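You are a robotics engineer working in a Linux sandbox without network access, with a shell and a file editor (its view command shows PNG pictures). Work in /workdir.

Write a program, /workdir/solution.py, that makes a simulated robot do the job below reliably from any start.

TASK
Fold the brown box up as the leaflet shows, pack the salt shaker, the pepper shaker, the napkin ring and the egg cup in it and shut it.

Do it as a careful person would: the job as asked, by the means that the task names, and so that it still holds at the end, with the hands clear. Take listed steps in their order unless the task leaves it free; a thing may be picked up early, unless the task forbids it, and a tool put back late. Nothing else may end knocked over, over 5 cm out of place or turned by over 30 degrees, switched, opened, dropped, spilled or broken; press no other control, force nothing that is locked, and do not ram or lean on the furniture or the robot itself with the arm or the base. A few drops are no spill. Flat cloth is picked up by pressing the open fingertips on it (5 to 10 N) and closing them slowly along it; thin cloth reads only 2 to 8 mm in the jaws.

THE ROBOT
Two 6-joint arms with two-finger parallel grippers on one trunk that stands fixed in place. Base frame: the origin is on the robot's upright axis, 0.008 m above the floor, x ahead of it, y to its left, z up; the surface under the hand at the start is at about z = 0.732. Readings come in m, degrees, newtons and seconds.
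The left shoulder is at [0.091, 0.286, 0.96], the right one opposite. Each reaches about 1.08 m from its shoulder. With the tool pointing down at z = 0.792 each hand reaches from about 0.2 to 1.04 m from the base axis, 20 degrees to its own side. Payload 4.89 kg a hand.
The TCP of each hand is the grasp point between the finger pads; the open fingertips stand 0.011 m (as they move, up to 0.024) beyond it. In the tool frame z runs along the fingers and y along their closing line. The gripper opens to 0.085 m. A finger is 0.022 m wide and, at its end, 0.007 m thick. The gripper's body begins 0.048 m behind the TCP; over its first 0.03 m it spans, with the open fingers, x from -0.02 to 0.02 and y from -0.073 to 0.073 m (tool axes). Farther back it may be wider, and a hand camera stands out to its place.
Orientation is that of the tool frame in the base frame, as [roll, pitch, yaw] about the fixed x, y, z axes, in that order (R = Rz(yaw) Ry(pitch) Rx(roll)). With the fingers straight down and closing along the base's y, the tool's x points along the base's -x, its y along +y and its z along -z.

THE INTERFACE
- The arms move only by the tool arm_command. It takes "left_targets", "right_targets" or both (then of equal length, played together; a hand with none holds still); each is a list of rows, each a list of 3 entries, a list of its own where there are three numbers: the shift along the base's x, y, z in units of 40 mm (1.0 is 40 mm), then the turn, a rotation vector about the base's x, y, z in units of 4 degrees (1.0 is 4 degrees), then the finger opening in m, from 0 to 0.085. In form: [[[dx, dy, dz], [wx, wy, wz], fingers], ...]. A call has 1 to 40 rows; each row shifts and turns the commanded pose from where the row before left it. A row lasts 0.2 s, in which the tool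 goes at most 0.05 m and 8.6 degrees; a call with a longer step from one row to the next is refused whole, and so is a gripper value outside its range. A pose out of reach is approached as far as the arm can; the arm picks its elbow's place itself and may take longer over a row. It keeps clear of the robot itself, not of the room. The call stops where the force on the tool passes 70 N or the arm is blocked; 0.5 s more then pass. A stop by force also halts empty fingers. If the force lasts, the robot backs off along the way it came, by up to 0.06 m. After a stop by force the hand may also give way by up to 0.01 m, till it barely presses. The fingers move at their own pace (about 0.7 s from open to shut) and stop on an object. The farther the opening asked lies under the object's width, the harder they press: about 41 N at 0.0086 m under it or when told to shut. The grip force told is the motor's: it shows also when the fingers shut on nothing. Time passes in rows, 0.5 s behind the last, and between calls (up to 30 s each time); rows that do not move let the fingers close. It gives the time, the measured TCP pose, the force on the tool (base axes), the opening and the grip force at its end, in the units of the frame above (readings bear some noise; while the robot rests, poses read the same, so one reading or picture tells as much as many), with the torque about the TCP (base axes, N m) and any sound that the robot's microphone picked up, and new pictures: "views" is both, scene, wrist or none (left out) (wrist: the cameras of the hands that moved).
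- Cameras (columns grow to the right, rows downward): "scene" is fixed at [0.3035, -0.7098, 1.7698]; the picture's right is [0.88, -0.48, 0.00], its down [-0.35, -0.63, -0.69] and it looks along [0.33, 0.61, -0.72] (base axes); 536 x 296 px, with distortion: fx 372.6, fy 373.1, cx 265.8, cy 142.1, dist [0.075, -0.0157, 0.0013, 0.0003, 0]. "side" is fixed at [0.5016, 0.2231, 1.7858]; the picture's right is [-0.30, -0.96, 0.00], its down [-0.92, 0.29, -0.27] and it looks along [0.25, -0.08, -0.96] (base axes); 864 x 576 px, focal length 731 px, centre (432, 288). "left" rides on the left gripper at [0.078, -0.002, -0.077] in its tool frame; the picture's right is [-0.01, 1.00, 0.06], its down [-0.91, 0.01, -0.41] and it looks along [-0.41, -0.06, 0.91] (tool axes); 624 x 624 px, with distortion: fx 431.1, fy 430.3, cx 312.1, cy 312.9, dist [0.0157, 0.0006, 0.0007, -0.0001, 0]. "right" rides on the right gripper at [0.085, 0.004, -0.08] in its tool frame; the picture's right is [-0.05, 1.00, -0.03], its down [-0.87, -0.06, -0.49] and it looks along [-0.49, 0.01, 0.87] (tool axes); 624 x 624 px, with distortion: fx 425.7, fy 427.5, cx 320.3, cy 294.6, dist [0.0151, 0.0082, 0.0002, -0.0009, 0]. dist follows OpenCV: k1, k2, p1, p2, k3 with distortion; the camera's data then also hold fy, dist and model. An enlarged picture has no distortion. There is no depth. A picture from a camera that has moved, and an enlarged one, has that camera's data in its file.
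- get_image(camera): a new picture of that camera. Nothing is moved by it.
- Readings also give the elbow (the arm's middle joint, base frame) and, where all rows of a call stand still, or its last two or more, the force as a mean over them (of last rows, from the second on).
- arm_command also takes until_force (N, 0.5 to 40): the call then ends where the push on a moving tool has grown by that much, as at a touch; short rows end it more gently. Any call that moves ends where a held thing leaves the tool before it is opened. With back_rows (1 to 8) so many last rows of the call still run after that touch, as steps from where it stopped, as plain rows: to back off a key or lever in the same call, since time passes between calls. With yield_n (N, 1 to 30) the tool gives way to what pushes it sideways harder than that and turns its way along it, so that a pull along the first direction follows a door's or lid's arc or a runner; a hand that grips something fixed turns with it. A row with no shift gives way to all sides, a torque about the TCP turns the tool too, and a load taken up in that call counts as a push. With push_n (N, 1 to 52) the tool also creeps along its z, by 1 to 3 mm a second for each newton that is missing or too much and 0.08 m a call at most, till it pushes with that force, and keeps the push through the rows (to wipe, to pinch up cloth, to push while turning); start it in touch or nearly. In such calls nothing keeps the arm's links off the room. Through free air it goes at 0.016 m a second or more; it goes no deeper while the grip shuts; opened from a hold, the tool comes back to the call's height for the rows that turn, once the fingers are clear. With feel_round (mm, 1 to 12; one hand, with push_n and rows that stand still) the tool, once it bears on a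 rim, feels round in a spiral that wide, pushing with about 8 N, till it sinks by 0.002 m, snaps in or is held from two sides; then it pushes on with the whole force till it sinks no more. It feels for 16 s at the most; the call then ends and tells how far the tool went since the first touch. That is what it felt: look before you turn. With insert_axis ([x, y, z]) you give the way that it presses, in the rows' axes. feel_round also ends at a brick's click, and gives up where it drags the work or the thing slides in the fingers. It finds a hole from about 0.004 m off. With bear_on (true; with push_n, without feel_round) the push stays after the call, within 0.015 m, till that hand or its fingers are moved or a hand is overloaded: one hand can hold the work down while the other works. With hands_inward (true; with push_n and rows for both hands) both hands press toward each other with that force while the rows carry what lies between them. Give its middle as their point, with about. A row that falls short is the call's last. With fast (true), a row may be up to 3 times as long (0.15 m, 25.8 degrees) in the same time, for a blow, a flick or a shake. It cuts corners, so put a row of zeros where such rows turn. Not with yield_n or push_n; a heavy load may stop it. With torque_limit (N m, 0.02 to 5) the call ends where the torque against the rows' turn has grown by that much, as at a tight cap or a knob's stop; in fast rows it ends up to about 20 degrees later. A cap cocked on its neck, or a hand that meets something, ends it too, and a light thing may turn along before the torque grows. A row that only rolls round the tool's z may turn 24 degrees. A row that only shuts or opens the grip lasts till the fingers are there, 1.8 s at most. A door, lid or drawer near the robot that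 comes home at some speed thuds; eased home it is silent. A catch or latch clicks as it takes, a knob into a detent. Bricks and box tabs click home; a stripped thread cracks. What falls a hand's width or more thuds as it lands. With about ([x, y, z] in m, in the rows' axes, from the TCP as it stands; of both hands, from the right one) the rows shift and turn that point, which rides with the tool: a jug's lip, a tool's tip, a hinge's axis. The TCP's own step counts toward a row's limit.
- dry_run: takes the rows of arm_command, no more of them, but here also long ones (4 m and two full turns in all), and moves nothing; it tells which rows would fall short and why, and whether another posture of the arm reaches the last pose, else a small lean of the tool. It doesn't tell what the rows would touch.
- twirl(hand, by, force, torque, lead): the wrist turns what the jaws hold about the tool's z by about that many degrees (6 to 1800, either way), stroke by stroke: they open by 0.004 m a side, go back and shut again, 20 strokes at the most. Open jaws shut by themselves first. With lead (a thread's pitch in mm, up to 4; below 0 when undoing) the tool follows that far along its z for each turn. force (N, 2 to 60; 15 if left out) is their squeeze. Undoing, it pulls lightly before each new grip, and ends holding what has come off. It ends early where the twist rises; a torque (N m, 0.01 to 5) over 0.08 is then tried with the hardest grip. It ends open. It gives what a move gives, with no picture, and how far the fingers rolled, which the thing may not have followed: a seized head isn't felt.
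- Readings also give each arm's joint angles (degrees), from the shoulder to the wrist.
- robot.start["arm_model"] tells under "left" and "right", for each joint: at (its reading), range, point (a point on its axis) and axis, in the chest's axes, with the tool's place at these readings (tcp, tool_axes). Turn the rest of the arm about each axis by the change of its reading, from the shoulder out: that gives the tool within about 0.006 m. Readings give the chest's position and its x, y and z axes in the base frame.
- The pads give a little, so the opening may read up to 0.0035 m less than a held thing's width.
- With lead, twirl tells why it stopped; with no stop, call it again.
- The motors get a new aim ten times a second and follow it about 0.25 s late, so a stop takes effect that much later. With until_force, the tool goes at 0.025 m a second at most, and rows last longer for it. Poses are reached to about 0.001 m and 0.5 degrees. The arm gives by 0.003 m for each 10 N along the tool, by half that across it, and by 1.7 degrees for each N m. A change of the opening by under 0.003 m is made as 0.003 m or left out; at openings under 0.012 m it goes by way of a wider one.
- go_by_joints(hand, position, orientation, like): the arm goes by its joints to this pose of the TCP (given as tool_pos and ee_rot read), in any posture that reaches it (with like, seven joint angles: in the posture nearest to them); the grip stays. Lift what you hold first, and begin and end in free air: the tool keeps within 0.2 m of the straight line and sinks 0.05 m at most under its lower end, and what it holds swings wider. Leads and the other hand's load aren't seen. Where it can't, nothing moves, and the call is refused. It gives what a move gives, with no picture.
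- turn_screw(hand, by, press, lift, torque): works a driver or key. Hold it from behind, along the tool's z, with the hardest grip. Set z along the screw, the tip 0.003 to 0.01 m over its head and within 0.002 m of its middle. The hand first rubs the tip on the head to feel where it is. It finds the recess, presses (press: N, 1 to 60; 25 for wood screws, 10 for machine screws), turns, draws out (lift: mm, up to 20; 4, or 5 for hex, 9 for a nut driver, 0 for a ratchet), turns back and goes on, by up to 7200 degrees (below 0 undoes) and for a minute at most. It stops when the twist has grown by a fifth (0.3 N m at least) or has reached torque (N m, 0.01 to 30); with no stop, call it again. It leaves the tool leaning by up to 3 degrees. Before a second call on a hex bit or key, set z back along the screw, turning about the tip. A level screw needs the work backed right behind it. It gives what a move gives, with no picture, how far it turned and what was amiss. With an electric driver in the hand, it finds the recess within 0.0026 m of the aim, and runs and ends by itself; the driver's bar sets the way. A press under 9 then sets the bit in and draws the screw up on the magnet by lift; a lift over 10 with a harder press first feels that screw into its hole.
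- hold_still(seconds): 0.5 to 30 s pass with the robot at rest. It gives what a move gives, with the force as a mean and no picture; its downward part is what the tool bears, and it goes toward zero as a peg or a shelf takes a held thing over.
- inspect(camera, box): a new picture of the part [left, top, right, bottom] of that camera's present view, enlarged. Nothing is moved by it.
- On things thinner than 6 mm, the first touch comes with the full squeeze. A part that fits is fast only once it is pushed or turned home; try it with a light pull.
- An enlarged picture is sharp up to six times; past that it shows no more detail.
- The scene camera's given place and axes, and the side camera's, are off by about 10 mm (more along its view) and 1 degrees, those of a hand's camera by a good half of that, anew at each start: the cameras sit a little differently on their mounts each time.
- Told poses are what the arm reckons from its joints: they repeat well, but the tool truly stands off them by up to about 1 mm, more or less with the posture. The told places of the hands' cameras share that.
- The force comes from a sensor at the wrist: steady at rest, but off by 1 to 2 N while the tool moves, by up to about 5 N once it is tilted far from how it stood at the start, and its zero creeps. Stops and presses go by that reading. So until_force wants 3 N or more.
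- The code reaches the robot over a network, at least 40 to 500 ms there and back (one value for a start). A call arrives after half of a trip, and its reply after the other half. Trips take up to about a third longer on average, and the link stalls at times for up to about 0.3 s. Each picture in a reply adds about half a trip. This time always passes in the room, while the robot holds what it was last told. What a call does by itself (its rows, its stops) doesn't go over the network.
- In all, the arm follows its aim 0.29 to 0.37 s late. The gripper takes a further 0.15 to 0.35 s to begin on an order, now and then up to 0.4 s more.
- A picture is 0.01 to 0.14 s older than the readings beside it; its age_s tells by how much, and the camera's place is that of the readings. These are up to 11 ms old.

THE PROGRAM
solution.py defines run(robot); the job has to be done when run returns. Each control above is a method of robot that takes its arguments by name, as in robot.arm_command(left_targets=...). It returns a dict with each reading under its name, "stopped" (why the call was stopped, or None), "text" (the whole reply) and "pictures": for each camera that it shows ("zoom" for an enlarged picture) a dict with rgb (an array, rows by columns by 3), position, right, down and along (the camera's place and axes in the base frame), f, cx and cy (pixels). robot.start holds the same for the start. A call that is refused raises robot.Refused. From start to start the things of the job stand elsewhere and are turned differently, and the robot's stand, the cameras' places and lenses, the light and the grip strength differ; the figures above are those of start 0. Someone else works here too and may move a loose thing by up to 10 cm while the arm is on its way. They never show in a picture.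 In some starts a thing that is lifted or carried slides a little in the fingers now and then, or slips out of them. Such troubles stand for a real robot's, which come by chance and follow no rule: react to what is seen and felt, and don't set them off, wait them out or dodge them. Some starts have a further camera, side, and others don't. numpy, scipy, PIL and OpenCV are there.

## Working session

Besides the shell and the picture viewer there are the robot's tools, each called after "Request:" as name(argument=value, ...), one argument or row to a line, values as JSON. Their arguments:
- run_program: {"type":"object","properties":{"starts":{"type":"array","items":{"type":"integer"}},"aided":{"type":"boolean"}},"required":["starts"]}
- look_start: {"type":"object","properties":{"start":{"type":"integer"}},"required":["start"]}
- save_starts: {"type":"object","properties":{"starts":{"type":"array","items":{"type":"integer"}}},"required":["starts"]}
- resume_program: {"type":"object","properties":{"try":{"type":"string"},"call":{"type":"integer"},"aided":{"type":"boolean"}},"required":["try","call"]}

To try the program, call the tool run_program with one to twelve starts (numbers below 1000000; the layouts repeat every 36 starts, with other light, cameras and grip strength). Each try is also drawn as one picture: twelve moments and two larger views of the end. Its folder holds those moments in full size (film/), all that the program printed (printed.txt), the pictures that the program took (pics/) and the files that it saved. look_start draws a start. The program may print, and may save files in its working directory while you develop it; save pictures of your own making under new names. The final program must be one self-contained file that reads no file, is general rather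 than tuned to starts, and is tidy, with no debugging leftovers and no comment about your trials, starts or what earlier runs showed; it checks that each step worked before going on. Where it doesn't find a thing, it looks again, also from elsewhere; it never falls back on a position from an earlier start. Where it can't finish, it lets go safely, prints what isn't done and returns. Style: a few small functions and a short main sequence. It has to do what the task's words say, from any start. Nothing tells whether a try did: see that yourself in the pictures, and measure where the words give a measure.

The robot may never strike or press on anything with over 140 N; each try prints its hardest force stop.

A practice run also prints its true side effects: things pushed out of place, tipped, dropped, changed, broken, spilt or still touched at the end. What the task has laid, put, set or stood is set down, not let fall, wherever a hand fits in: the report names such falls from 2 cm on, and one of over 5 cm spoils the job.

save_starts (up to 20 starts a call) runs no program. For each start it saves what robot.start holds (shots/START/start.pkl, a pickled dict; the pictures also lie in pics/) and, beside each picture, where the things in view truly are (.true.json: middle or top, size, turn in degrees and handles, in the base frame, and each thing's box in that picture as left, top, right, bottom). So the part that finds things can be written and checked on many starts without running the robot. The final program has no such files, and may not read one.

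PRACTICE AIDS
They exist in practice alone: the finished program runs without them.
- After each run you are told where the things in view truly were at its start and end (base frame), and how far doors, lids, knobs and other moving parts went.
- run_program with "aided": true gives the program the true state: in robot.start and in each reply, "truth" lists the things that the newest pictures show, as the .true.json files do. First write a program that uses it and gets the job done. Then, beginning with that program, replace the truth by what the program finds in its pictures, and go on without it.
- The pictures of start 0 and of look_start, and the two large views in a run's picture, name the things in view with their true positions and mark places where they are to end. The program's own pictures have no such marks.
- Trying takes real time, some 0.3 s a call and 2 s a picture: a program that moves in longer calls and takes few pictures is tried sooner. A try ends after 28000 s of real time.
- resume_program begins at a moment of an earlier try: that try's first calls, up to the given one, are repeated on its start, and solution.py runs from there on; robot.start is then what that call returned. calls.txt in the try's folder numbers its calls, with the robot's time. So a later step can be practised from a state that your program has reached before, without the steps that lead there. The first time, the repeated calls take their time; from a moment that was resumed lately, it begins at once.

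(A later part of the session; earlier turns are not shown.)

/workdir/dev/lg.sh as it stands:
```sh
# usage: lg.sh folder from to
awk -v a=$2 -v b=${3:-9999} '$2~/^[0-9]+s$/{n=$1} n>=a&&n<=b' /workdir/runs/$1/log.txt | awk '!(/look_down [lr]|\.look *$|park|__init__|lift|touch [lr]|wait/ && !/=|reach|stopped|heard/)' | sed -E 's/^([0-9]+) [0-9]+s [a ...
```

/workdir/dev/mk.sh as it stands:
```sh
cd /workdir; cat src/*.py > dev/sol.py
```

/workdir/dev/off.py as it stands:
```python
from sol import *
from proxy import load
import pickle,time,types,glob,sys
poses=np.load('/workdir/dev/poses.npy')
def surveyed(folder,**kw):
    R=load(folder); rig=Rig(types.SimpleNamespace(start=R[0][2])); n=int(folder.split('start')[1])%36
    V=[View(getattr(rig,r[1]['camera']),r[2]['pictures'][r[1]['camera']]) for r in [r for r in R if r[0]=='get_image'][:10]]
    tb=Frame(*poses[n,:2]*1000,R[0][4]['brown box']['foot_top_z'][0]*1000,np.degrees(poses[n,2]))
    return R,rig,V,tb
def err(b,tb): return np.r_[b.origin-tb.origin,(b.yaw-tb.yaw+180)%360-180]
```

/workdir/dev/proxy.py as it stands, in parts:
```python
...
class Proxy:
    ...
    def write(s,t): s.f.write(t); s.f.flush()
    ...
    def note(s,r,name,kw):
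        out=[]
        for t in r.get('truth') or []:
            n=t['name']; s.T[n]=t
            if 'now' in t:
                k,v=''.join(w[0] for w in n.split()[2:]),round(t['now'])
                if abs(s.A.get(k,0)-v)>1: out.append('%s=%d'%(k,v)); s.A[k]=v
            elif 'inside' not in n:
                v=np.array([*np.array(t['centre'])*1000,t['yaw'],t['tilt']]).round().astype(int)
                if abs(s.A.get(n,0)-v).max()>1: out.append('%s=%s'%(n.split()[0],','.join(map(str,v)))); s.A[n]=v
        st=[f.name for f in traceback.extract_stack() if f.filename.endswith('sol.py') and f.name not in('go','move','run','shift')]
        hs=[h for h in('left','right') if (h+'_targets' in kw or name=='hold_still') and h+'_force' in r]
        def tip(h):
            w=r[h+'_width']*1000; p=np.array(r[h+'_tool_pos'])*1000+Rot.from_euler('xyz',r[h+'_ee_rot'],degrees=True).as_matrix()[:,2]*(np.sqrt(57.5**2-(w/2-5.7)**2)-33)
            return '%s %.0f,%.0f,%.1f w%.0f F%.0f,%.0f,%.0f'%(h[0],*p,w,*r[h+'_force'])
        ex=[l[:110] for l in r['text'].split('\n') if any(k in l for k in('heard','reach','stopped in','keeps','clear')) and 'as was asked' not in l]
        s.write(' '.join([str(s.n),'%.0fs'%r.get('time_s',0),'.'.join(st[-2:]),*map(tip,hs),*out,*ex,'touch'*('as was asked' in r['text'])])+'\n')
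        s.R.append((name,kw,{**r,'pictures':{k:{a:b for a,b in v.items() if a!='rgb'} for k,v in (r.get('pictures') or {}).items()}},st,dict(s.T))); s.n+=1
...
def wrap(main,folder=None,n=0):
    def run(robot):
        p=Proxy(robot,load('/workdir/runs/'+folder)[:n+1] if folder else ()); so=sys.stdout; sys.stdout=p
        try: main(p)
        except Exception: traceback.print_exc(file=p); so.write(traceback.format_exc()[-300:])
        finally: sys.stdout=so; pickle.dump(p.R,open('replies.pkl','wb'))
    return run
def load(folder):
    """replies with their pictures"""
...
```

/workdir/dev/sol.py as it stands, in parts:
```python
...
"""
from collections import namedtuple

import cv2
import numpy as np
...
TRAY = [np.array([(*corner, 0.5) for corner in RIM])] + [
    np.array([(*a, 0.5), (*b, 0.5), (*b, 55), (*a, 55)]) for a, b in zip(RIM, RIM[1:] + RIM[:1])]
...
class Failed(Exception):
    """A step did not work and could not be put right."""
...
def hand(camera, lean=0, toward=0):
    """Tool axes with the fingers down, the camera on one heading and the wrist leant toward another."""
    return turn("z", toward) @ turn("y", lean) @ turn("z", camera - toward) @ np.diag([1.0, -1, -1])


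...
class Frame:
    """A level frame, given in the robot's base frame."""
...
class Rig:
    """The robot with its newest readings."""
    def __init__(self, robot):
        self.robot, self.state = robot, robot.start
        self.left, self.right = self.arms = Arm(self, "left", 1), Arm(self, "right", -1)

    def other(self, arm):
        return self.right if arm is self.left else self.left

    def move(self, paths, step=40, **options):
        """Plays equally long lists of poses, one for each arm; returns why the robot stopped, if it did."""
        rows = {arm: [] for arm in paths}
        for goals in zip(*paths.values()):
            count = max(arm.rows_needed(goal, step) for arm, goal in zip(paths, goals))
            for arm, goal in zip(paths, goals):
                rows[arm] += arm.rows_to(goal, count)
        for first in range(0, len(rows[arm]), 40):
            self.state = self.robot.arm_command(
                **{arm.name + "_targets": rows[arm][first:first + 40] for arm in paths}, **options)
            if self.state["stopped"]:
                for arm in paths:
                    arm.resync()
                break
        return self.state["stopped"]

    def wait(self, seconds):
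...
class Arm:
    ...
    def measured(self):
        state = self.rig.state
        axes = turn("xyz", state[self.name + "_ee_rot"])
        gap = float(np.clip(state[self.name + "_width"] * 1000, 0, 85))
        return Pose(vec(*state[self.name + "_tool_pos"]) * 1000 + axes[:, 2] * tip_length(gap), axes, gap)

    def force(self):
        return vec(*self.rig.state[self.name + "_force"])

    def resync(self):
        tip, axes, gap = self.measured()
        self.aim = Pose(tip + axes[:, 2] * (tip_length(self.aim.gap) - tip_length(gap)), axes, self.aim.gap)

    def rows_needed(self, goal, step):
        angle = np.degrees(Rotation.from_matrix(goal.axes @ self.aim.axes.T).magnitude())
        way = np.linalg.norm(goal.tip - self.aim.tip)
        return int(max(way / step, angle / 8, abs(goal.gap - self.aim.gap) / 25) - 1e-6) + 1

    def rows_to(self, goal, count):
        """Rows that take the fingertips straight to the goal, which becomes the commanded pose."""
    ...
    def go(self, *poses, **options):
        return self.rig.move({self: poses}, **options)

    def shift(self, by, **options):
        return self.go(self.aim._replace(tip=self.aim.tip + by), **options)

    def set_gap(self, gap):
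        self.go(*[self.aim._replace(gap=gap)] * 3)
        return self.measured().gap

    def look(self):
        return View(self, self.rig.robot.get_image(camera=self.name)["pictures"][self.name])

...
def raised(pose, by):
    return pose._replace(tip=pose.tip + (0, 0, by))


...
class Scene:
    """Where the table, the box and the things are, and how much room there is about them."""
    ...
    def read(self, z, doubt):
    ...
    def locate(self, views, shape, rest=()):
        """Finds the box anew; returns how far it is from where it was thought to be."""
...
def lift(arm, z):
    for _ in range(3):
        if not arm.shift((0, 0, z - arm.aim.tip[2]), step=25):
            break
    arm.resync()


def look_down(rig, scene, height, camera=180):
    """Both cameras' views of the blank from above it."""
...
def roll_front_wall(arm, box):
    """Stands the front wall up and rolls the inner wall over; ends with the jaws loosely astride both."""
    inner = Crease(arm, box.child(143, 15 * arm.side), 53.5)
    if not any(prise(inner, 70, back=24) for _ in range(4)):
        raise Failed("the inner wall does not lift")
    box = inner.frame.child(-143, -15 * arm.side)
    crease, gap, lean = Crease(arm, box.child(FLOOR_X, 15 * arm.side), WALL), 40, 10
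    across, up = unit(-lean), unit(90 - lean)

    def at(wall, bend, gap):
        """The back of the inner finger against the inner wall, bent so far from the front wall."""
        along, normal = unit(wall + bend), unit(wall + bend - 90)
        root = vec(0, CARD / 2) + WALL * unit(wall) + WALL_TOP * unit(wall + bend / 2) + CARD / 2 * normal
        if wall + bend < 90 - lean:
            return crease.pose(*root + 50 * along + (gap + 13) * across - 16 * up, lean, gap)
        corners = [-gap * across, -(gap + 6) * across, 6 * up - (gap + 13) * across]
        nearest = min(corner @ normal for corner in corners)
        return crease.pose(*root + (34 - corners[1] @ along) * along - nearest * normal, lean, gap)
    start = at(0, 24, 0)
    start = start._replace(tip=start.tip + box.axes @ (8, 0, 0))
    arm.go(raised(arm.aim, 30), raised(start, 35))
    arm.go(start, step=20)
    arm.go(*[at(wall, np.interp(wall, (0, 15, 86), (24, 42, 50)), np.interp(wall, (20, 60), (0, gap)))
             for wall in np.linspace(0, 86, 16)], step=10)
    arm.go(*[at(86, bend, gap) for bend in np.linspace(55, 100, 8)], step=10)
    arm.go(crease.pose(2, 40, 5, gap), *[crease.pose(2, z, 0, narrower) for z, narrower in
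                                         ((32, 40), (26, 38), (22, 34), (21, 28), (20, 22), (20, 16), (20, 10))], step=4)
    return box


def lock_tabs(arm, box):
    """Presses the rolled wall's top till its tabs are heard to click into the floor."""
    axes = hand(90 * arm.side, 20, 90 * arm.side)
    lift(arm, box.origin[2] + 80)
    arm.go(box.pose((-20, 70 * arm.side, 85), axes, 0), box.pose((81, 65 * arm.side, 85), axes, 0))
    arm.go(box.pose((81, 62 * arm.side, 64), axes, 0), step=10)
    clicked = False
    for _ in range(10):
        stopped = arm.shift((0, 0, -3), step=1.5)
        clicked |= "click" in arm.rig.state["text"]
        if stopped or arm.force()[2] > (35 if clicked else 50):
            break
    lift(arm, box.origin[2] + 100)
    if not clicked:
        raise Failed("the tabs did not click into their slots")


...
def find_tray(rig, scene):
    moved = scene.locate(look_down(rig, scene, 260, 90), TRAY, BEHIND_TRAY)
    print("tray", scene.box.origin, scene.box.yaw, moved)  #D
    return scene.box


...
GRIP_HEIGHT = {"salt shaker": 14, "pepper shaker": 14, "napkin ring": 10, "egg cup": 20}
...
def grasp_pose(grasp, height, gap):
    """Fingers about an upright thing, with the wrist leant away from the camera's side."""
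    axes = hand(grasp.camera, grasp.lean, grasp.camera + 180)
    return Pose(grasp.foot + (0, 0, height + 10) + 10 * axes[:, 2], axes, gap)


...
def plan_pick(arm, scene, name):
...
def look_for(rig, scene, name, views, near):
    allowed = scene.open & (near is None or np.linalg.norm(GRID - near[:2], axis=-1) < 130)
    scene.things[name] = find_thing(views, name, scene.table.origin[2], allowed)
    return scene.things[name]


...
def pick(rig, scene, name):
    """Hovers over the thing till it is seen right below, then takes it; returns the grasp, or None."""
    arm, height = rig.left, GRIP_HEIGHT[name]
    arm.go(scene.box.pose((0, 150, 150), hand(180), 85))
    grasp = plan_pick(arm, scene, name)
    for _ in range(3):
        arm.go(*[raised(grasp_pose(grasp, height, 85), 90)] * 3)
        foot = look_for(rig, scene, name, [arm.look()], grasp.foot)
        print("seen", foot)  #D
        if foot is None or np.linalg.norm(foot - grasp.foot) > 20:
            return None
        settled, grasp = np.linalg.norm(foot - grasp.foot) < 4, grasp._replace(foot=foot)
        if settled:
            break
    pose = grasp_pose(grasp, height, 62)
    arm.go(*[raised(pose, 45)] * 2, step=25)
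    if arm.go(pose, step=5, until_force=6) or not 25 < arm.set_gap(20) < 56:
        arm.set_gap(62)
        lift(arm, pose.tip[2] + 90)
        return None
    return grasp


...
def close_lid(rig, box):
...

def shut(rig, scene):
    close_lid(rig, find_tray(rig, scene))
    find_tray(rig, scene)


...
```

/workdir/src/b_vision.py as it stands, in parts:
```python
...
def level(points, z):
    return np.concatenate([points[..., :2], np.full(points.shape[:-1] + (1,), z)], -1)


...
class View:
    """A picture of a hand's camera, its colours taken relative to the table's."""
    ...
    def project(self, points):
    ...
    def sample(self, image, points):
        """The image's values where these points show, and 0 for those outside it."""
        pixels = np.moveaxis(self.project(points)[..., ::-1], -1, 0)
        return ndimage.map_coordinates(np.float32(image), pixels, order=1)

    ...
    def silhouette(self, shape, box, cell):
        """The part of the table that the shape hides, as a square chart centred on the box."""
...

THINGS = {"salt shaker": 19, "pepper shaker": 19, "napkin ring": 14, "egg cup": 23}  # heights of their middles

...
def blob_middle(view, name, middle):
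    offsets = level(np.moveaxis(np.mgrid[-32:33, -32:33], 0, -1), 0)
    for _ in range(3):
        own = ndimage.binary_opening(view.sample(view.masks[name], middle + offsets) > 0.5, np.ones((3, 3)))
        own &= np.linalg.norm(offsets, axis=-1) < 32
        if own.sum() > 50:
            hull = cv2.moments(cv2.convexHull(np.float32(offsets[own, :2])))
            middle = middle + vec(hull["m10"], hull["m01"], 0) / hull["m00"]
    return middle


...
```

```bash
cd /workdir && sh dev/lg.sh 034_start6 166 | cut -c1-150 | grep -v "^[0-9]* prise .* F[-0-9,]* *$"
```

```text
168 set_gap l 640,-18,766.8 w40 F0,0,0 
169 let_go l 640,-18,837.0 w40 F0,0,0 
tray [555.1 -33.  747. ] 0.09714596984580792 6.7772801130888585
175 hold l 585,12,854.8 w0 F0,0,0 
178 hold l 585,13,754.3 w0 F2,-1,23 
179 fold_ear r 451,-165,830.5 w0 F0,-1,1 
180 fold_ear r 451,-166,760.9 w0 F0,0,1 
181 fold_ear r 498,-89,770.5 w0 F-1,0,1 lbe=145 
183 fold_ear r 452,-87,768.6 w0 F0,0,0 lbe=86 
ear 0.0 1.0
187 park r 585,-233,876.5 w0 F0,0,1 wt=88 
188 hold r 585,-78,855.2 w0 F0,0,1 
191 hold r 586,-78,754.5 w0 F0,0,27 
194 fold_ear l 450,99,831.0 w0 F0,0,0 
195 fold_ear l 450,99,761.0 w0 F0,0,0 
196 fold_ear l 498,24,770.9 w0 F-1,-1,0 rbe=146 
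198 fold_ear l 451,21,769.3 w0 F0,0,0 rbe=87 
ear 0.0 1.0
201 side_grip l 571,59,851.3 w30 F0,1,0 
202 side_grip l 520,60,777.5 w30 F0,0,0 
203 set_gap l 521,59,777.4 w3 F0,-2,0 
205 park r 532,-233,876.8 w0 F-1,0,0 rs=90 
206 fold_back_wall l 637,60,801.0 w3 F0,0,1 brown=666,-32,837,90,90 rbe=90 bw=88 
208 fold_back_wall l 700,60,796.8 w3 F-1,1,2 brown=745,-32,785,90,25 rbe=86 bw=36 
209 hold r 531,-78,853.9 w0 F0,0,1 
210 touch r 531,-79,762.6 w0 F0,0,1 l=-2 bw=29 
211 touch r 532,-79,754.9 w0 F1,1,2 l=0 bw=25 touch
212 hold r 532,-79,754.5 w0 F2,-1,28 
213 set_gap l 700,59,797.8 w30 F0,0,0 
214 let_go l 712,60,866.8 w30 F0,0,0 
edge 0.6452035790591992 0.5989007526852652
224 prise l 513,65,780.4 w47 F-1,14,6 rlw=42 
225 prise l 512,81,762.8 w45 F0,0,0 rlw=17 
226 swing l 513,89,758.7 w35 F0,-1,0 
227 swing l 513,8,762.8 w35 F1,2,3 rlw=162 
229 swing l 513,40,786.3 w35 F0,-1,0 rlw=97 
230 swing l 513,48,836.5 w35 F0,0,0 
swing 3.78021163428716
234 hold l 531,12,856.3 w0 F0,0,0 
237 hold l 531,12,754.1 w0 F1,1,26 
edge -1.69448542579201 1.050899839938269
248 prise r 512,-127,781.7 w47 F-2,-14,7 llw=43 
249 prise r 512,-144,763.7 w46 F0,0,1 llw=18 
250 swing r 512,-152,758.9 w36 F0,0,0 
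251 swing r 513,-71,763.9 w36 F2,-2,4 llw=160 
253 swing r 512,-103,787.6 w36 F0,0,1 llw=96 
254 swing r 512,-112,837.9 w36 F0,0,0 
swing 3.6674241641784495
edge -0.8256960417135772 1.040558797085795
266 prise r 442,-79,780.5 w47 F-12,1,7 lf=42 
267 prise r 425,-79,763.5 w46 F0,0,1 lf=17 
268 swing r 417,-79,758.5 w36 F2,1,0 
269 swing r 473,-79,787.2 w36 F-4,0,2 lf=101 
271 swing r 448,-79,781.9 w36 F1,1,0 lf=58 
272 swing r 439,-78,831.6 w36 F0,0,0 
swing 3.709447398198282
276 632s fold_lid l 588,12,843.1 w0 F0,1,0 brown=754,-32,749,90,0 
tray [751.9 -31.9 747. ] -0.00957048641429091 1.0359372447119823
283 side_grip l 753,60,866.9 w30 F0,0,0 
284 side_grip l 752,60,777.1 w30 F0,0,0 
285 set_gap l 752,60,777.6 w3 F1,0,0 
286 slide_tray l 558,62,777.5 w3 F-2,1,12 brown=557,-29,749,88,0 bw=27 
287 set_gap l 558,62,777.2 w30 F0,0,0 
288 let_go l 558,62,847.4 w30 F0,0,-1 
tray [555.2 -29.3 747. ] -1.4428429304968375 2.0562375693841872
292 666s pack r 546,-358,1077.4 w85 F-1,0,1 
293 pick l 561,120,896.7 w85 F0,0,0 
pick salt shaker Grasp(foot=array([904.6, 215. , 747.1]), camera=180, lean=0) 15.0
294 pick l 907,214,850.3 w85 F1,-1,0 box=1061,-122,880,-101,0 folded=698,-566,786,-99,0 folded=705,-561,760,-101,0 
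295 look folded=698,-566,786,-99,0 folded=705,-561,760,-101,0 
seen [909.7 216.4 747. ]
296 pick l 911,216,850.8 w85 F0,0,0 folded=698,-566,786,-99,0 folded=705,-561,760,-101,0 
297 look folded=698,-566,786,-99,0 folded=705,-561,760,-101,0 
seen [909.5 216.3 747. ]
298 pick l 911,216,805.9 w62 F0,0,0 folded=698,-566,786,-99,0 
299 pick l 911,216,761.0 w62 F0,0,0 
300 set_gap l 911,216,762.5 w44 F0,0,0 salt=906,216,770,-48,0 
put salt shaker [ 22.  -35.    3.2] (130, 0) 5.75
301 carry l 579,-66,843.3 w44 F1,0,-1 salt=574,-66,851,-48,0 
tray [555.2 -29.3 747. ] -1.4411568416589697
304 carry l 579,-65,843.0 w44 F0,0,0 salt=576,-61,850,-98,0 
tray [555.2 -30.1 747. ] -1.7232684239260332
307 put l 580,-66,763.7 w44 F0,0,1 salt=576,-62,771,-97,0 touch
down [ 3.6 -0.7 -0.5]
308 set_gap l 580,-65,761.4 w53 F0,0,0 
310 pick l 559,119,896.8 w85 F0,0,0 
pick pepper shaker Grasp(foot=array([695.6, 269.3, 747.1]), camera=140, lean=0) 14.6
311 pick l 695,269,850.6 w85 F0,0,0 
seen [696.4 267.4 747. ]
313 pick l 696,267,805.3 w62 F0,0,0 
314 pick l 696,267,760.4 w62 F0,0,0 
315 set_gap l 696,267,762.5 w42 F1,0,0 pepper=694,268,771,-37,0 
put pepper shaker [22.  35.   3.2] (130, 0) 5.95
316 carry l 578,4,843.7 w42 F0,0,0 pepper=575,6,853,-37,0 
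tray [555.2 -29.3 747. ] -1.2900579161283061
319 carry l 578,4,843.3 w42 F1,0,0 pepper=576,6,852,-47,0 
tray [555.1 -30.  747. ] -1.5322827841825966
322 put l 578,4,762.1 w42 F1,0,0 pepper=576,6,771,-47,0 touch
down [-0.5 -0.3 -2.1]
323 set_gap l 578,4,760.8 w52 F0,0,0 
325 pick l 560,120,896.6 w85 F0,0,0 
pick napkin ring Grasp(foot=array([841.7, 302.2, 747.1]), camera=110, lean=10) 11.8
326 pick l 842,304,846.9 w85 F0,0,0 folded=705,-561,760,-101,0 
327 look folded=698,-566,786,-99,0 folded=705,-561,760,-101,0 
seen [846.8 301.2 747. ]
328 pick l 847,302,847.0 w85 F0,0,0 folded=698,-566,786,-99,0 folded=705,-561,760,-101,0 
329 look folded=698,-566,786,-99,0 folded=705,-561,760,-101,0 
seen [846.8 301.4 747. ]
330 pick l 847,303,802.2 w62 F0,0,0 folded=698,-566,786,-99,0 folded=705,-561,760,-101,0 
331 pick l 847,303,757.5 w62 F1,0,0 folded=698,-566,786,-99,0 folded=705,-561,760,-101,0 
332 set_gap l 847,302,759.8 w46 F1,0,0 napkin=847,302,765,51,0 folded=698,-566,786,-99,0 folded=705,-561,760,-101,0 
put napkin ring [-38.  -35.    3.2] (210, 10) 3.7655650631429864
333 carry l 516,-62,839.7 w46 F1,0,0 napkin=517,-63,845,51,0 
tray [555.  -30.4 747. ] -1.6101273607790414
336 carry l 516,-64,839.7 w46 F0,0,0 napkin=516,-64,845,151,0 
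tray [555.9 -29.3 747. ] -1.4200186556993009
339 put l 517,-64,759.3 w46 F0,0,0 napkin=517,-64,765,151,0 touch
down [ 1.8  0.5 -1. ]
340 set_gap l 515,-65,756.9 w54 F0,0,0 
342 pick l 560,121,897.1 w85 F0,0,0 
pick egg cup Grasp(foot=array([695.1, 192.8, 747.1]), camera=180, lean=0) 15.0
343 pick l 696,193,856.5 w85 F0,0,0 
seen [699.5 192.2 747. ]
345 pick l 700,192,856.7 w85 F0,0,0 
seen [699.5 192.1 747. ]
347 pick l 699,192,812.0 w62 F1,0,0 egg=644,165,768,-101,0 
348 pick l 700,192,767.2 w62 F1,0,0 
349 set_gap l 700,192,767.0 w20 F0,0,0 
350 set_gap l 700,192,766.2 w62 F0,0,0 
352 787s pack l 560,121,947.4 w85 F1,0,0 
353 look_about l 451,186,1076.8 w85 F1,0,0 folded=698,-566,786,-99,0 
355 look_about l 700,186,1076.6 w85 F1,0,0 folded=705,-561,760,-101,0 
356 look folded=698,-566,786,-99,0 folded=705,-561,760,-101,0 
357 look_about l 701,106,1076.6 w85 F0,0,0 folded=698,-566,786,-99,0 
359 look_about l 451,106,1076.9 w85 F1,0,0 
361 pick l 561,121,896.6 w85 F0,0,0 
pick egg cup Grasp(foot=array([646.8, 166.8, 747. ]), camera=180, lean=0) 15.0
362 pick l 648,168,856.1 w85 F0,0,0 
seen [649.9 164.3 747. ]
364 pick l 651,165,811.7 w62 F0,0,0 
365 pick l 651,165,766.6 w62 F0,0,0 
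366 set_gap l 651,165,769.0 w43 F0,0,0 egg=643,164,768,-103,0 
put egg cup [-38.   35.    3.2] (180, 0) 6.0
367 carry l 520,8,849.7 w43 F0,0,0 egg=511,7,849,-103,0 
tray [555.6 -29.6 747. ] -1.3008956413202684
370 carry l 520,8,849.8 w43 F0,0,0 
tray [555.6 -29.6 747. ] -1.311960300783745
373 put l 520,7,771.2 w43 F0,0,1 egg=512,7,771,-103,0 touch
down [1.5 0.7 1.1]
374 set_gap l 520,7,769.3 w52 F0,0,0 
376 831s pack l 559,121,946.8 w85 F0,0,0 
tray [555.3 -29.2 747. ] -1.4828465060521197 0.7898518377944563
380 close_lid l 231,-20,963.5 w0 F0,0,-1 r 670,-32,858.1 w0 F-2,-2,1 
381 close_lid r 655,-32,781.5 w0 F-1,-2,1 
382 close_lid l 231,-20,813.4 w0 F0,0,0 
383 close_lid l 515,-28,860.9 w0 F0,0,2 l=38 bw=90 
384 close_lid r 695,-33,917.1 w0 F-1,-1,1 rbe=90 lbe=90 
385 close_lid l 509,-28,828.7 w0 F0,0,3 l=55 
386 close_lid r 618,-30,897.7 w70 F0,-1,1 
387 close_lid r 618,-30,863.0 w70 F0,0,2 l=61 
388 close_lid l 484,-27,858.0 w0 F0,0,-1 
389 close_lid l 421,-26,856.8 w85 F1,0,0 
390 close_lid l 456,-26,782.9 w85 F0,0,-1 
391 close_lid r 595,-30,815.2 w70 F2,-2,2 napkin=515,-64,765,151,0 bw=87 lf=97 l=81 
392 close_lid r 601,-31,808.0 w70 F1,-1,2 brown=559,-29,749,88,0 salt=579,-61,771,-97,0 pepper=578,6,771,-48,0 napkin=518,-64,765,151,0 l=92 lf=87 
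394 close_lid r 601,-31,827.7 w70 F0,0,0 
395 close_lid l 437,-25,782.7 w85 F0,0,-1 
396 close_lid l 437,-26,882.7 w85 F0,0,-1 r 601,-30,927.3 w70 F0,0,0 
tray [555.4 -29.  747. ] -1.6411803377762073 0.5977798769895208
```

```bash
cd /workdir && grep -h "reach\|left the tool\|blocked\|keeps" runs/*/printed.txt runs/*/log.txt | cut -c1-260 | sort | uniq -c | sort -rn | head -12; python3 - <<'E'
import pickle,glob,collections
c=collections.Counter()
for f in glob.glob('/workdir/runs/*/replies.pkl'):
    for r in pickle.load(open(f,'rb')):
        if r[2].get('stopped'): c[r[2]['stopped'][:8]+r[2]['stopped'][16:]]+=1
print(c); print(r[2].keys())
E
```

```text
      1    > stopped in row 3 (left hand): the held thing left the tool; the commanded pose is now the measured one
      1    > right hand out of reach, approached as far as the arm can: row 2 (row 2: joint 3 at its end (1 is at the shoulder); short by 0.009 m and 1.0 degrees)
      1    > right hand out of reach, approached as far as the arm can: row 2 (row 2: joint 3 at its end (1 is at the shoulder); short by 0.005 m and 5.0 degrees)
Counter({"stopped  (left hand): the force on the tool changed by as much as was asked; the commanded pose now lies on the row's line, as far along as the tool got": 19, "stopped  (right hand): the force on the tool changed by as much as was asked; the commanded pose now lies on the row's line, as far along as the tool got": 18, "stopped 8 (left hand): the force on the tool changed by as much as was asked; the commanded pose now lies on the row's line, as far along as the tool got": 5, 'stopped  (left hand): the force on the tool passed its limit at 106 N (the readings are from after the stop); the commanded pose is now the measured one': 1, "stopped 6 (left hand): the force on the tool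 changed by as much as was asked; the commanded pose now lies on the row's line, as far along as the tool got": 1, "stopped 0 (left hand): the force on the tool changed by as much as was asked; the commanded pose now lies on the row's line, as far along as the tool got": 1})
dict_keys(['stopped', 'text', 'time_s', 'left_tool_pos', 'left_ee_rot', 'left_force', 'left_moment', 'left_width', 'left_gripper_force', 'left_joint angles', 'left_elbow', 'right_tool_pos', 'right_ee_rot', 'right_force', 'right_still pressing with', 'right_moment', 'right_width', 'right_gripper_force', 'right_joint angles', 'right_elbow', "left joints allow a turn about the tool's z of", 'chest position', 'chest axes', 'truth', 'pictures'])
```

```bash
cd /workdir/dev && cat > t10.py <<'E'
from off import *
R=load('/workdir/runs/034_start6')
ims=[]
for i,r in enumerate(R):
    if r[0]=='get_image' and ('pick' in r[3] or i>396):
        ims.append(cv2.resize(r[2]['pictures'][r[1]['camera']]['rgb'][...,::-1],(260,260)))
print(len(ims))
ims=ims[:12]+[ims[0]*0]*(12-len(ims))
cv2.imwrite('a.png',np.vstack([np.hstack(ims[i:i+4]) for i in (0,4,8)]))
E
python3 t10.py
```

```text
10
```

View /workdir/dev/a.png

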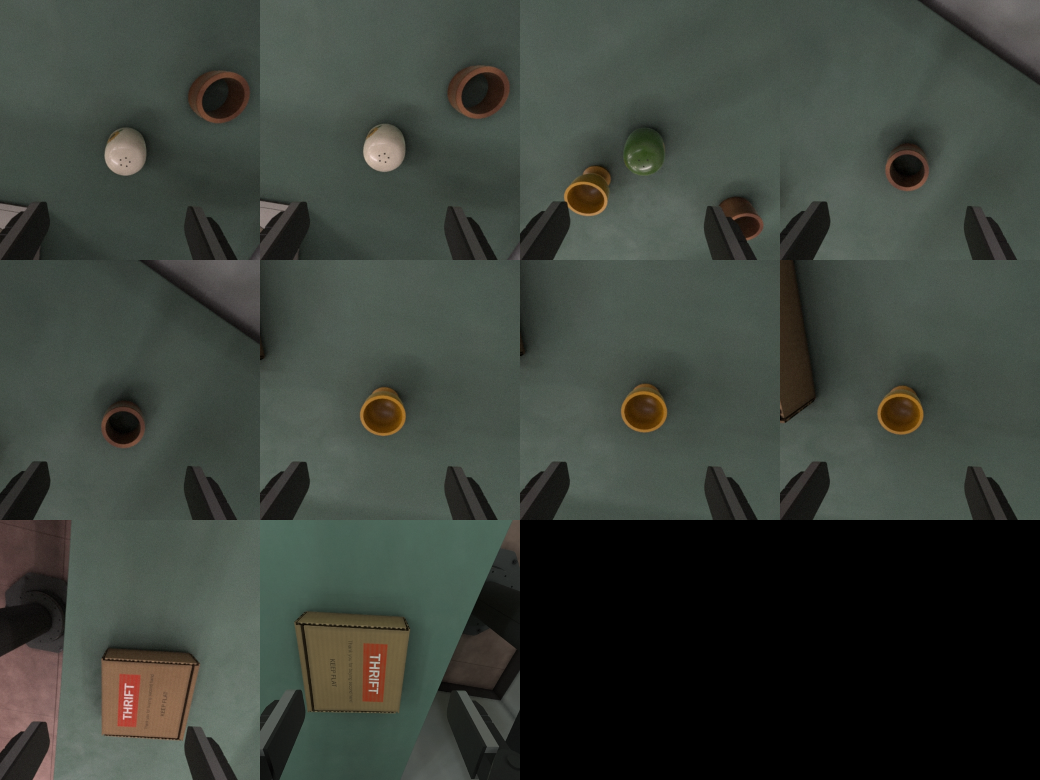

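```bash
cd /workdir && python3 - <<'E'
def sub(p,a,b):
    s=open('src/'+p).read(); assert s.count(a)==1,(p,a,s.count(a)); open('src/'+p,'w').write(s.replace(a,b))
sub('a_core.py','from collections import namedtuple\n','import re\nfrom collections import namedtuple\n')
sub('a_core.py','''        self.robot, self.state = robot, robot.start
''','''        self.robot, self.state, self.clicked = robot, robot.start, False
''')
sub('a_core.py','''        """Plays equally long lists of poses, one for each arm; returns why the robot stopped, if it did."""
        rows = {arm: [] for arm in paths}
        for goals in zip(*paths.values()):
            count = max(arm.rows_needed(goal, step) for arm, goal in zip(paths, goals))
            for arm, goal in zip(paths, goals):
                rows[arm] += arm.rows_to(goal, count)
        for first in range(0, len(rows[arm]), 40):
            self.state = self.robot.arm_command(
                **{arm.name + "_targets": rows[arm][first:first + 40] for arm in paths}, **options)
            if self.state["stopped"]:
                for arm in paths:
                    arm.resync()
                break
        return self.state["stopped"]
''','''        """Plays equally long lists of poses, one for each arm; returns whether until_force ended the move."""
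        rows, legs = {arm: [] for arm in paths}, []
        for leg, goals in enumerate(zip(*paths.values())):
            count = max(arm.rows_needed(goal, step) for arm, goal in zip(paths, goals))
            legs += [leg] * count
            for arm, goal in zip(paths, goals):
                rows[arm] += arm.rows_to(goal, count)
        for first in range(0, len(legs), 40):
            self.state = self.robot.arm_command(
                **{arm.name + "_targets": rows[arm][first:first + 40] for arm in paths}, **options)
            self.clicked |= "click" in self.state["text"]
            stopped = self.state["stopped"]
            if not stopped:
                continue
            for arm in paths:
                arm.resync()
            if "left the tool" in stopped:
                row = re.search(r"row (\\d+)", stopped)
                leg = legs[:first + (int(row[1]) if row else 40)][-1]
                return self.move({arm: path[leg:] for arm, path in paths.items()}, step, **options)
            if "until_force" not in options:
                raise Failed("a hand ran into something")
            return True
        return False
''')
sub('c_place.py','''    for _ in range(3):
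        if not arm.shift((0, 0, z - arm.aim.tip[2]), step=25):
            break
    arm.resync()
''','''    arm.shift((0, 0, z - arm.aim.tip[2]), step=25)
    arm.resync()
''')
sub('d_fold.py','''    """Presses the rolled wall's top till its tabs are heard to click into the floor."""
    axes = hand(90 * arm.side, 20, 90 * arm.side)
    lift(arm, box.origin[2] + 80)
    arm.go(box.pose((-20, 70 * arm.side, 85), axes, 0), box.pose((81, 65 * arm.side, 85), axes, 0))
    arm.go(box.pose((81, 62 * arm.side, 64), axes, 0), step=10)
    clicked = False
    for _ in range(10):
        stopped = arm.shift((0, 0, -3), step=1.5)
        clicked |= "click" in arm.rig.state["text"]
        if stopped or arm.force()[2] > (35 if clicked else 50):
            break
    lift(arm, box.origin[2] + 100)
    if not clicked:
        raise Failed("the tabs did not click into their slots")
''','''    """Presses the top of the wall that the other hand pinches, till its tabs are heard to click into the floor."""
    rig, axes = arm.rig, hand(90 * arm.side, 20, 90 * arm.side)
    lift(arm, box.origin[2] + 80)
    arm.go(box.pose((-20, 70 * arm.side, 85), axes, 0), box.pose((81, 65 * arm.side, 85), axes, 0))
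    for pinch in (7.5, 4, 8.5, 0):
        rig.other(arm).set_gap(pinch)
        arm.go(box.pose((81, 62 * arm.side, 64), axes, 0), step=10)
        print("pinch", rig.other(arm).measured().gap)  #D
        for _ in range(10):
            arm.shift((0, 0, -3), step=1.5)
            if arm.force()[2] > (35 if rig.clicked else 45):
                break
        lift(arm, box.origin[2] + 100)
        if rig.clicked:
            return
    raise Failed("the tabs do not click into their slots")
''')
sub('d_fold.py','(20, 16), (20, 10))], step=4)','(20, 16), (20, 13))], step=4)')
sub('b_vision.py','{"salt shaker": 19, "pepper shaker": 19, "napkin ring": 14, "egg cup": 23}  # heights of their middles','{"salt shaker": 23, "pepper shaker": 22, "napkin ring": 15, "egg cup": 31}  # heights of their seen middles')
sub('e_pack.py','''    """Hovers over the thing till it is seen right below, then takes it; returns the grasp, or None."""
    arm, height = rig.left, GRIP_HEIGHT[name]
    arm.go(scene.box.pose((0, 150, 150), hand(180), 85))
    grasp = plan_pick(arm, scene, name)
    for _ in range(3):
        arm.go(*[raised(grasp_pose(grasp, height, 85), 90)] * 3)
        foot = look_for(rig, scene, name, [arm.look()], grasp.foot)
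        print("seen", foot)  #D
        if foot is None or np.linalg.norm(foot - grasp.foot) > 20:
            return None
        settled, grasp = np.linalg.norm(foot - grasp.foot) < 4, grasp._replace(foot=foot)
        if settled:
            break
    pose = grasp_pose(grasp, height, 62)
    arm.go(*[raised(pose, 45)] * 2, step=25)
    if arm.go(pose, step=5, until_force=6) or not 25 < arm.set_gap(20) < 56:
        arm.set_gap(62)
        lift(arm, pose.tip[2] + 90)
        return None
    return grasp
''','''    """Comes down on the thing, seeing on the way that it is still there; returns the grasp, or None."""
    arm, height = rig.left, GRIP_HEIGHT[name]
    arm.go(scene.box.pose((0, 150, 150), hand(180), 85))
    grasp = plan_pick(arm, scene, name)
    for above, guard in ((90, {}), (42, {}), (0, {"step": 5, "until_force": 4})):
        if arm.go(*[raised(grasp_pose(grasp, height, 62), above)] * 2, **guard):
            break
        foot = look_for(rig, scene, name, [arm.look()], grasp.foot)
        print("seen", foot)  #D
        if foot is None or np.linalg.norm(foot - grasp.foot) > 18:
            break
        if above:
            grasp = grasp._replace(foot=foot)
        elif 25 < arm.set_gap(20) < 56:
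            return grasp
    arm.set_gap(62)
    lift(arm, grasp.foot[2] + 110)
    return None
''')
sub('e_pack.py','''def shut(rig, scene):
    close_lid(rig, find_tray(rig, scene))
    find_tray(rig, scene)
''','''def stands_out(view, box):
    """How much card, in square mm, shows beside the outline of the shut box."""
    away = 2 * ndimage.distance_transform_edt(view.silhouette(TRAY, box, 2) == 0)
    beside = box.origin + level(2 * np.argwhere((away > 7) & (away < 35)) - 380, 0)
    return 4 * view.sample(view.masks["card"], beside).sum()


def shut(rig, scene):
    for _ in range(3):
        close_lid(rig, find_tray(rig, scene))
        views = look_down(rig, scene, 260, 90)
        scene.locate(views, TRAY)
        print("out", [stands_out(view, scene.box) for view in views])  #D
        if max(stands_out(view, scene.box) for view in views) < 100:
            return
    raise Failed("the lid does not stay shut")
''')
open('src/f_main.py','w').write('''# ---------------------------------------------------------------- the job

def give_up(arm):
    """Sets down what the hand may hold, lets go and lifts the hand clear."""
    arm.resync()
    gap = arm.measured().gap
    if gap > arm.aim.gap + 10:
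        arm.shift((0, 0, -110), step=3, until_force=4)
    arm.set_gap(min(gap + 12, 85))
    arm.shift((0, 0, 110), step=15)


STEPS = [(lay_out, "laying the blank out"), (fold_tray, "folding the sides and the front wall"),
         (fold_lid, "folding the back wall and the lid"), (pack, "packing"), (shut, "shutting the box")]


def run(robot):
    rig, done = Rig(robot), 0
    try:
        scene = Scene(rig)
        for step, _ in STEPS:
            step(rig, scene)
            done += 1
    except (Failed, robot.Refused) as trouble:
        import traceback; print(traceback.format_exc()[-700:])  #D
        print(f"Stopped: {trouble}. Not done: {', '.join(title for _, title in STEPS[done:])}.")
        for arm in rig.arms:
            with suppress(Failed, robot.Refused):
                give_up(arm)
''')
sub('a_core.py','from collections import namedtuple\n','from collections import namedtuple\nfrom contextlib import suppress\n')
E
cat > dev/sub.py <<'E'
def sub(p,a,b):
    p='/workdir/src/'+p; s=open(p).read(); assert s.count(a)==1,(p,a,s.count(a)); open(p,'w').write(s.replace(a,b))
E
sh dev/mk.sh; cat > dev/wrapper.py <<'E'
import sys; sys.path.insert(0,'/workdir/dev')
import sol
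from proxy import wrap
run=wrap(sol.run)
E
cp dev/wrapper.py solution.py
sed -i "s/elif 'inside' not in n:/elif 'inside' not in n and 'folded' not in n:/" dev/proxy.py
cd dev; cat > t10.py <<'E'
from off import *
R=load('/workdir/runs/034_start6')
rig=Rig(types.SimpleNamespace(start=R[0][2]))
V={i:View(getattr(rig,r[1]['camera']),r[2]['pictures'][r[1]['camera']]) for i,r in enumerate(R) if r[0]=='get_image' and (i<3 or i>376)}
b=Frame(555.4,-29,747,-1.6)
for i in V: print(i,stands_out(V[i],b))
E
python3 t10.py
```

```text
1 2759.4568
2 8318.993
378 5695.0757
379 5481.8447
398 675.877
399 0.0
```

```bash
cd /workdir/dev; grep ^cal ../runs/034_start6/log.txt; cat >> t10.py <<'E'
import re
L=[l for l in open('/workdir/runs/034_start6/log.txt') if l.startswith('cal')][0]
for a,t in zip(rig.arms,re.findall(r'\[(.*?)\]',L)[1:]): a.mount_error=np.array(t.split(),float)/([1]*6+[100])
for i in V: print(i,stands_out(V[i],b))
ims=[]
for i in (398,399):
    v=V[i]; im=v.picture['rgb'][...,::-1].copy(); im[v.masks['card'],2]=200
    for p in TRAY: cv2.polylines(im,[np.int32(v.project(b.out(p)))],True,(255,255,0))
    ims.append(im[200:560])
cv2.imwrite('a.png',np.hstack(ims))
E
python3 t10.py | tail -6
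```

```text
cal [554.5 -30.2 747. ] -1.9063660119588373 [-2.6  3.2 -7.7 -0.1  0.2 -0.2  0.3] [-4.   0.6 -0.7 -0.3 -0.2 -0.3  0.5]
1 2696.829
2 8380.8
378 5434.5166
379 5497.1997
398 0.0
399 0.0
```

View /workdir/dev/a.png

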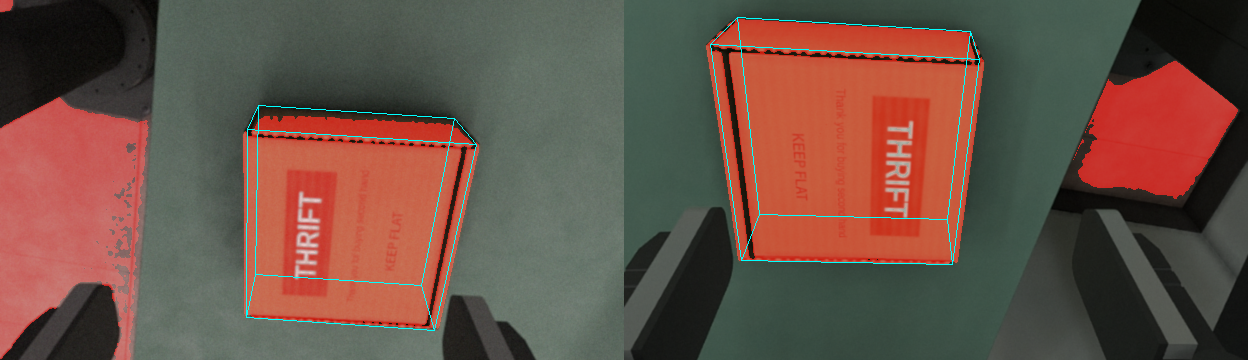

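```bash
cd /workdir; sed -i 's/(away > 7) \& (away < 35)/(away > 10) \& (away < 35)/' src/e_pack.py; sh dev/mk.sh; grep -n "away > " dev/sol.py
```

```text
1052:    beside = box.origin + level(2 * np.argwhere((away > 10) & (away < 35)) - 380, 0)
```

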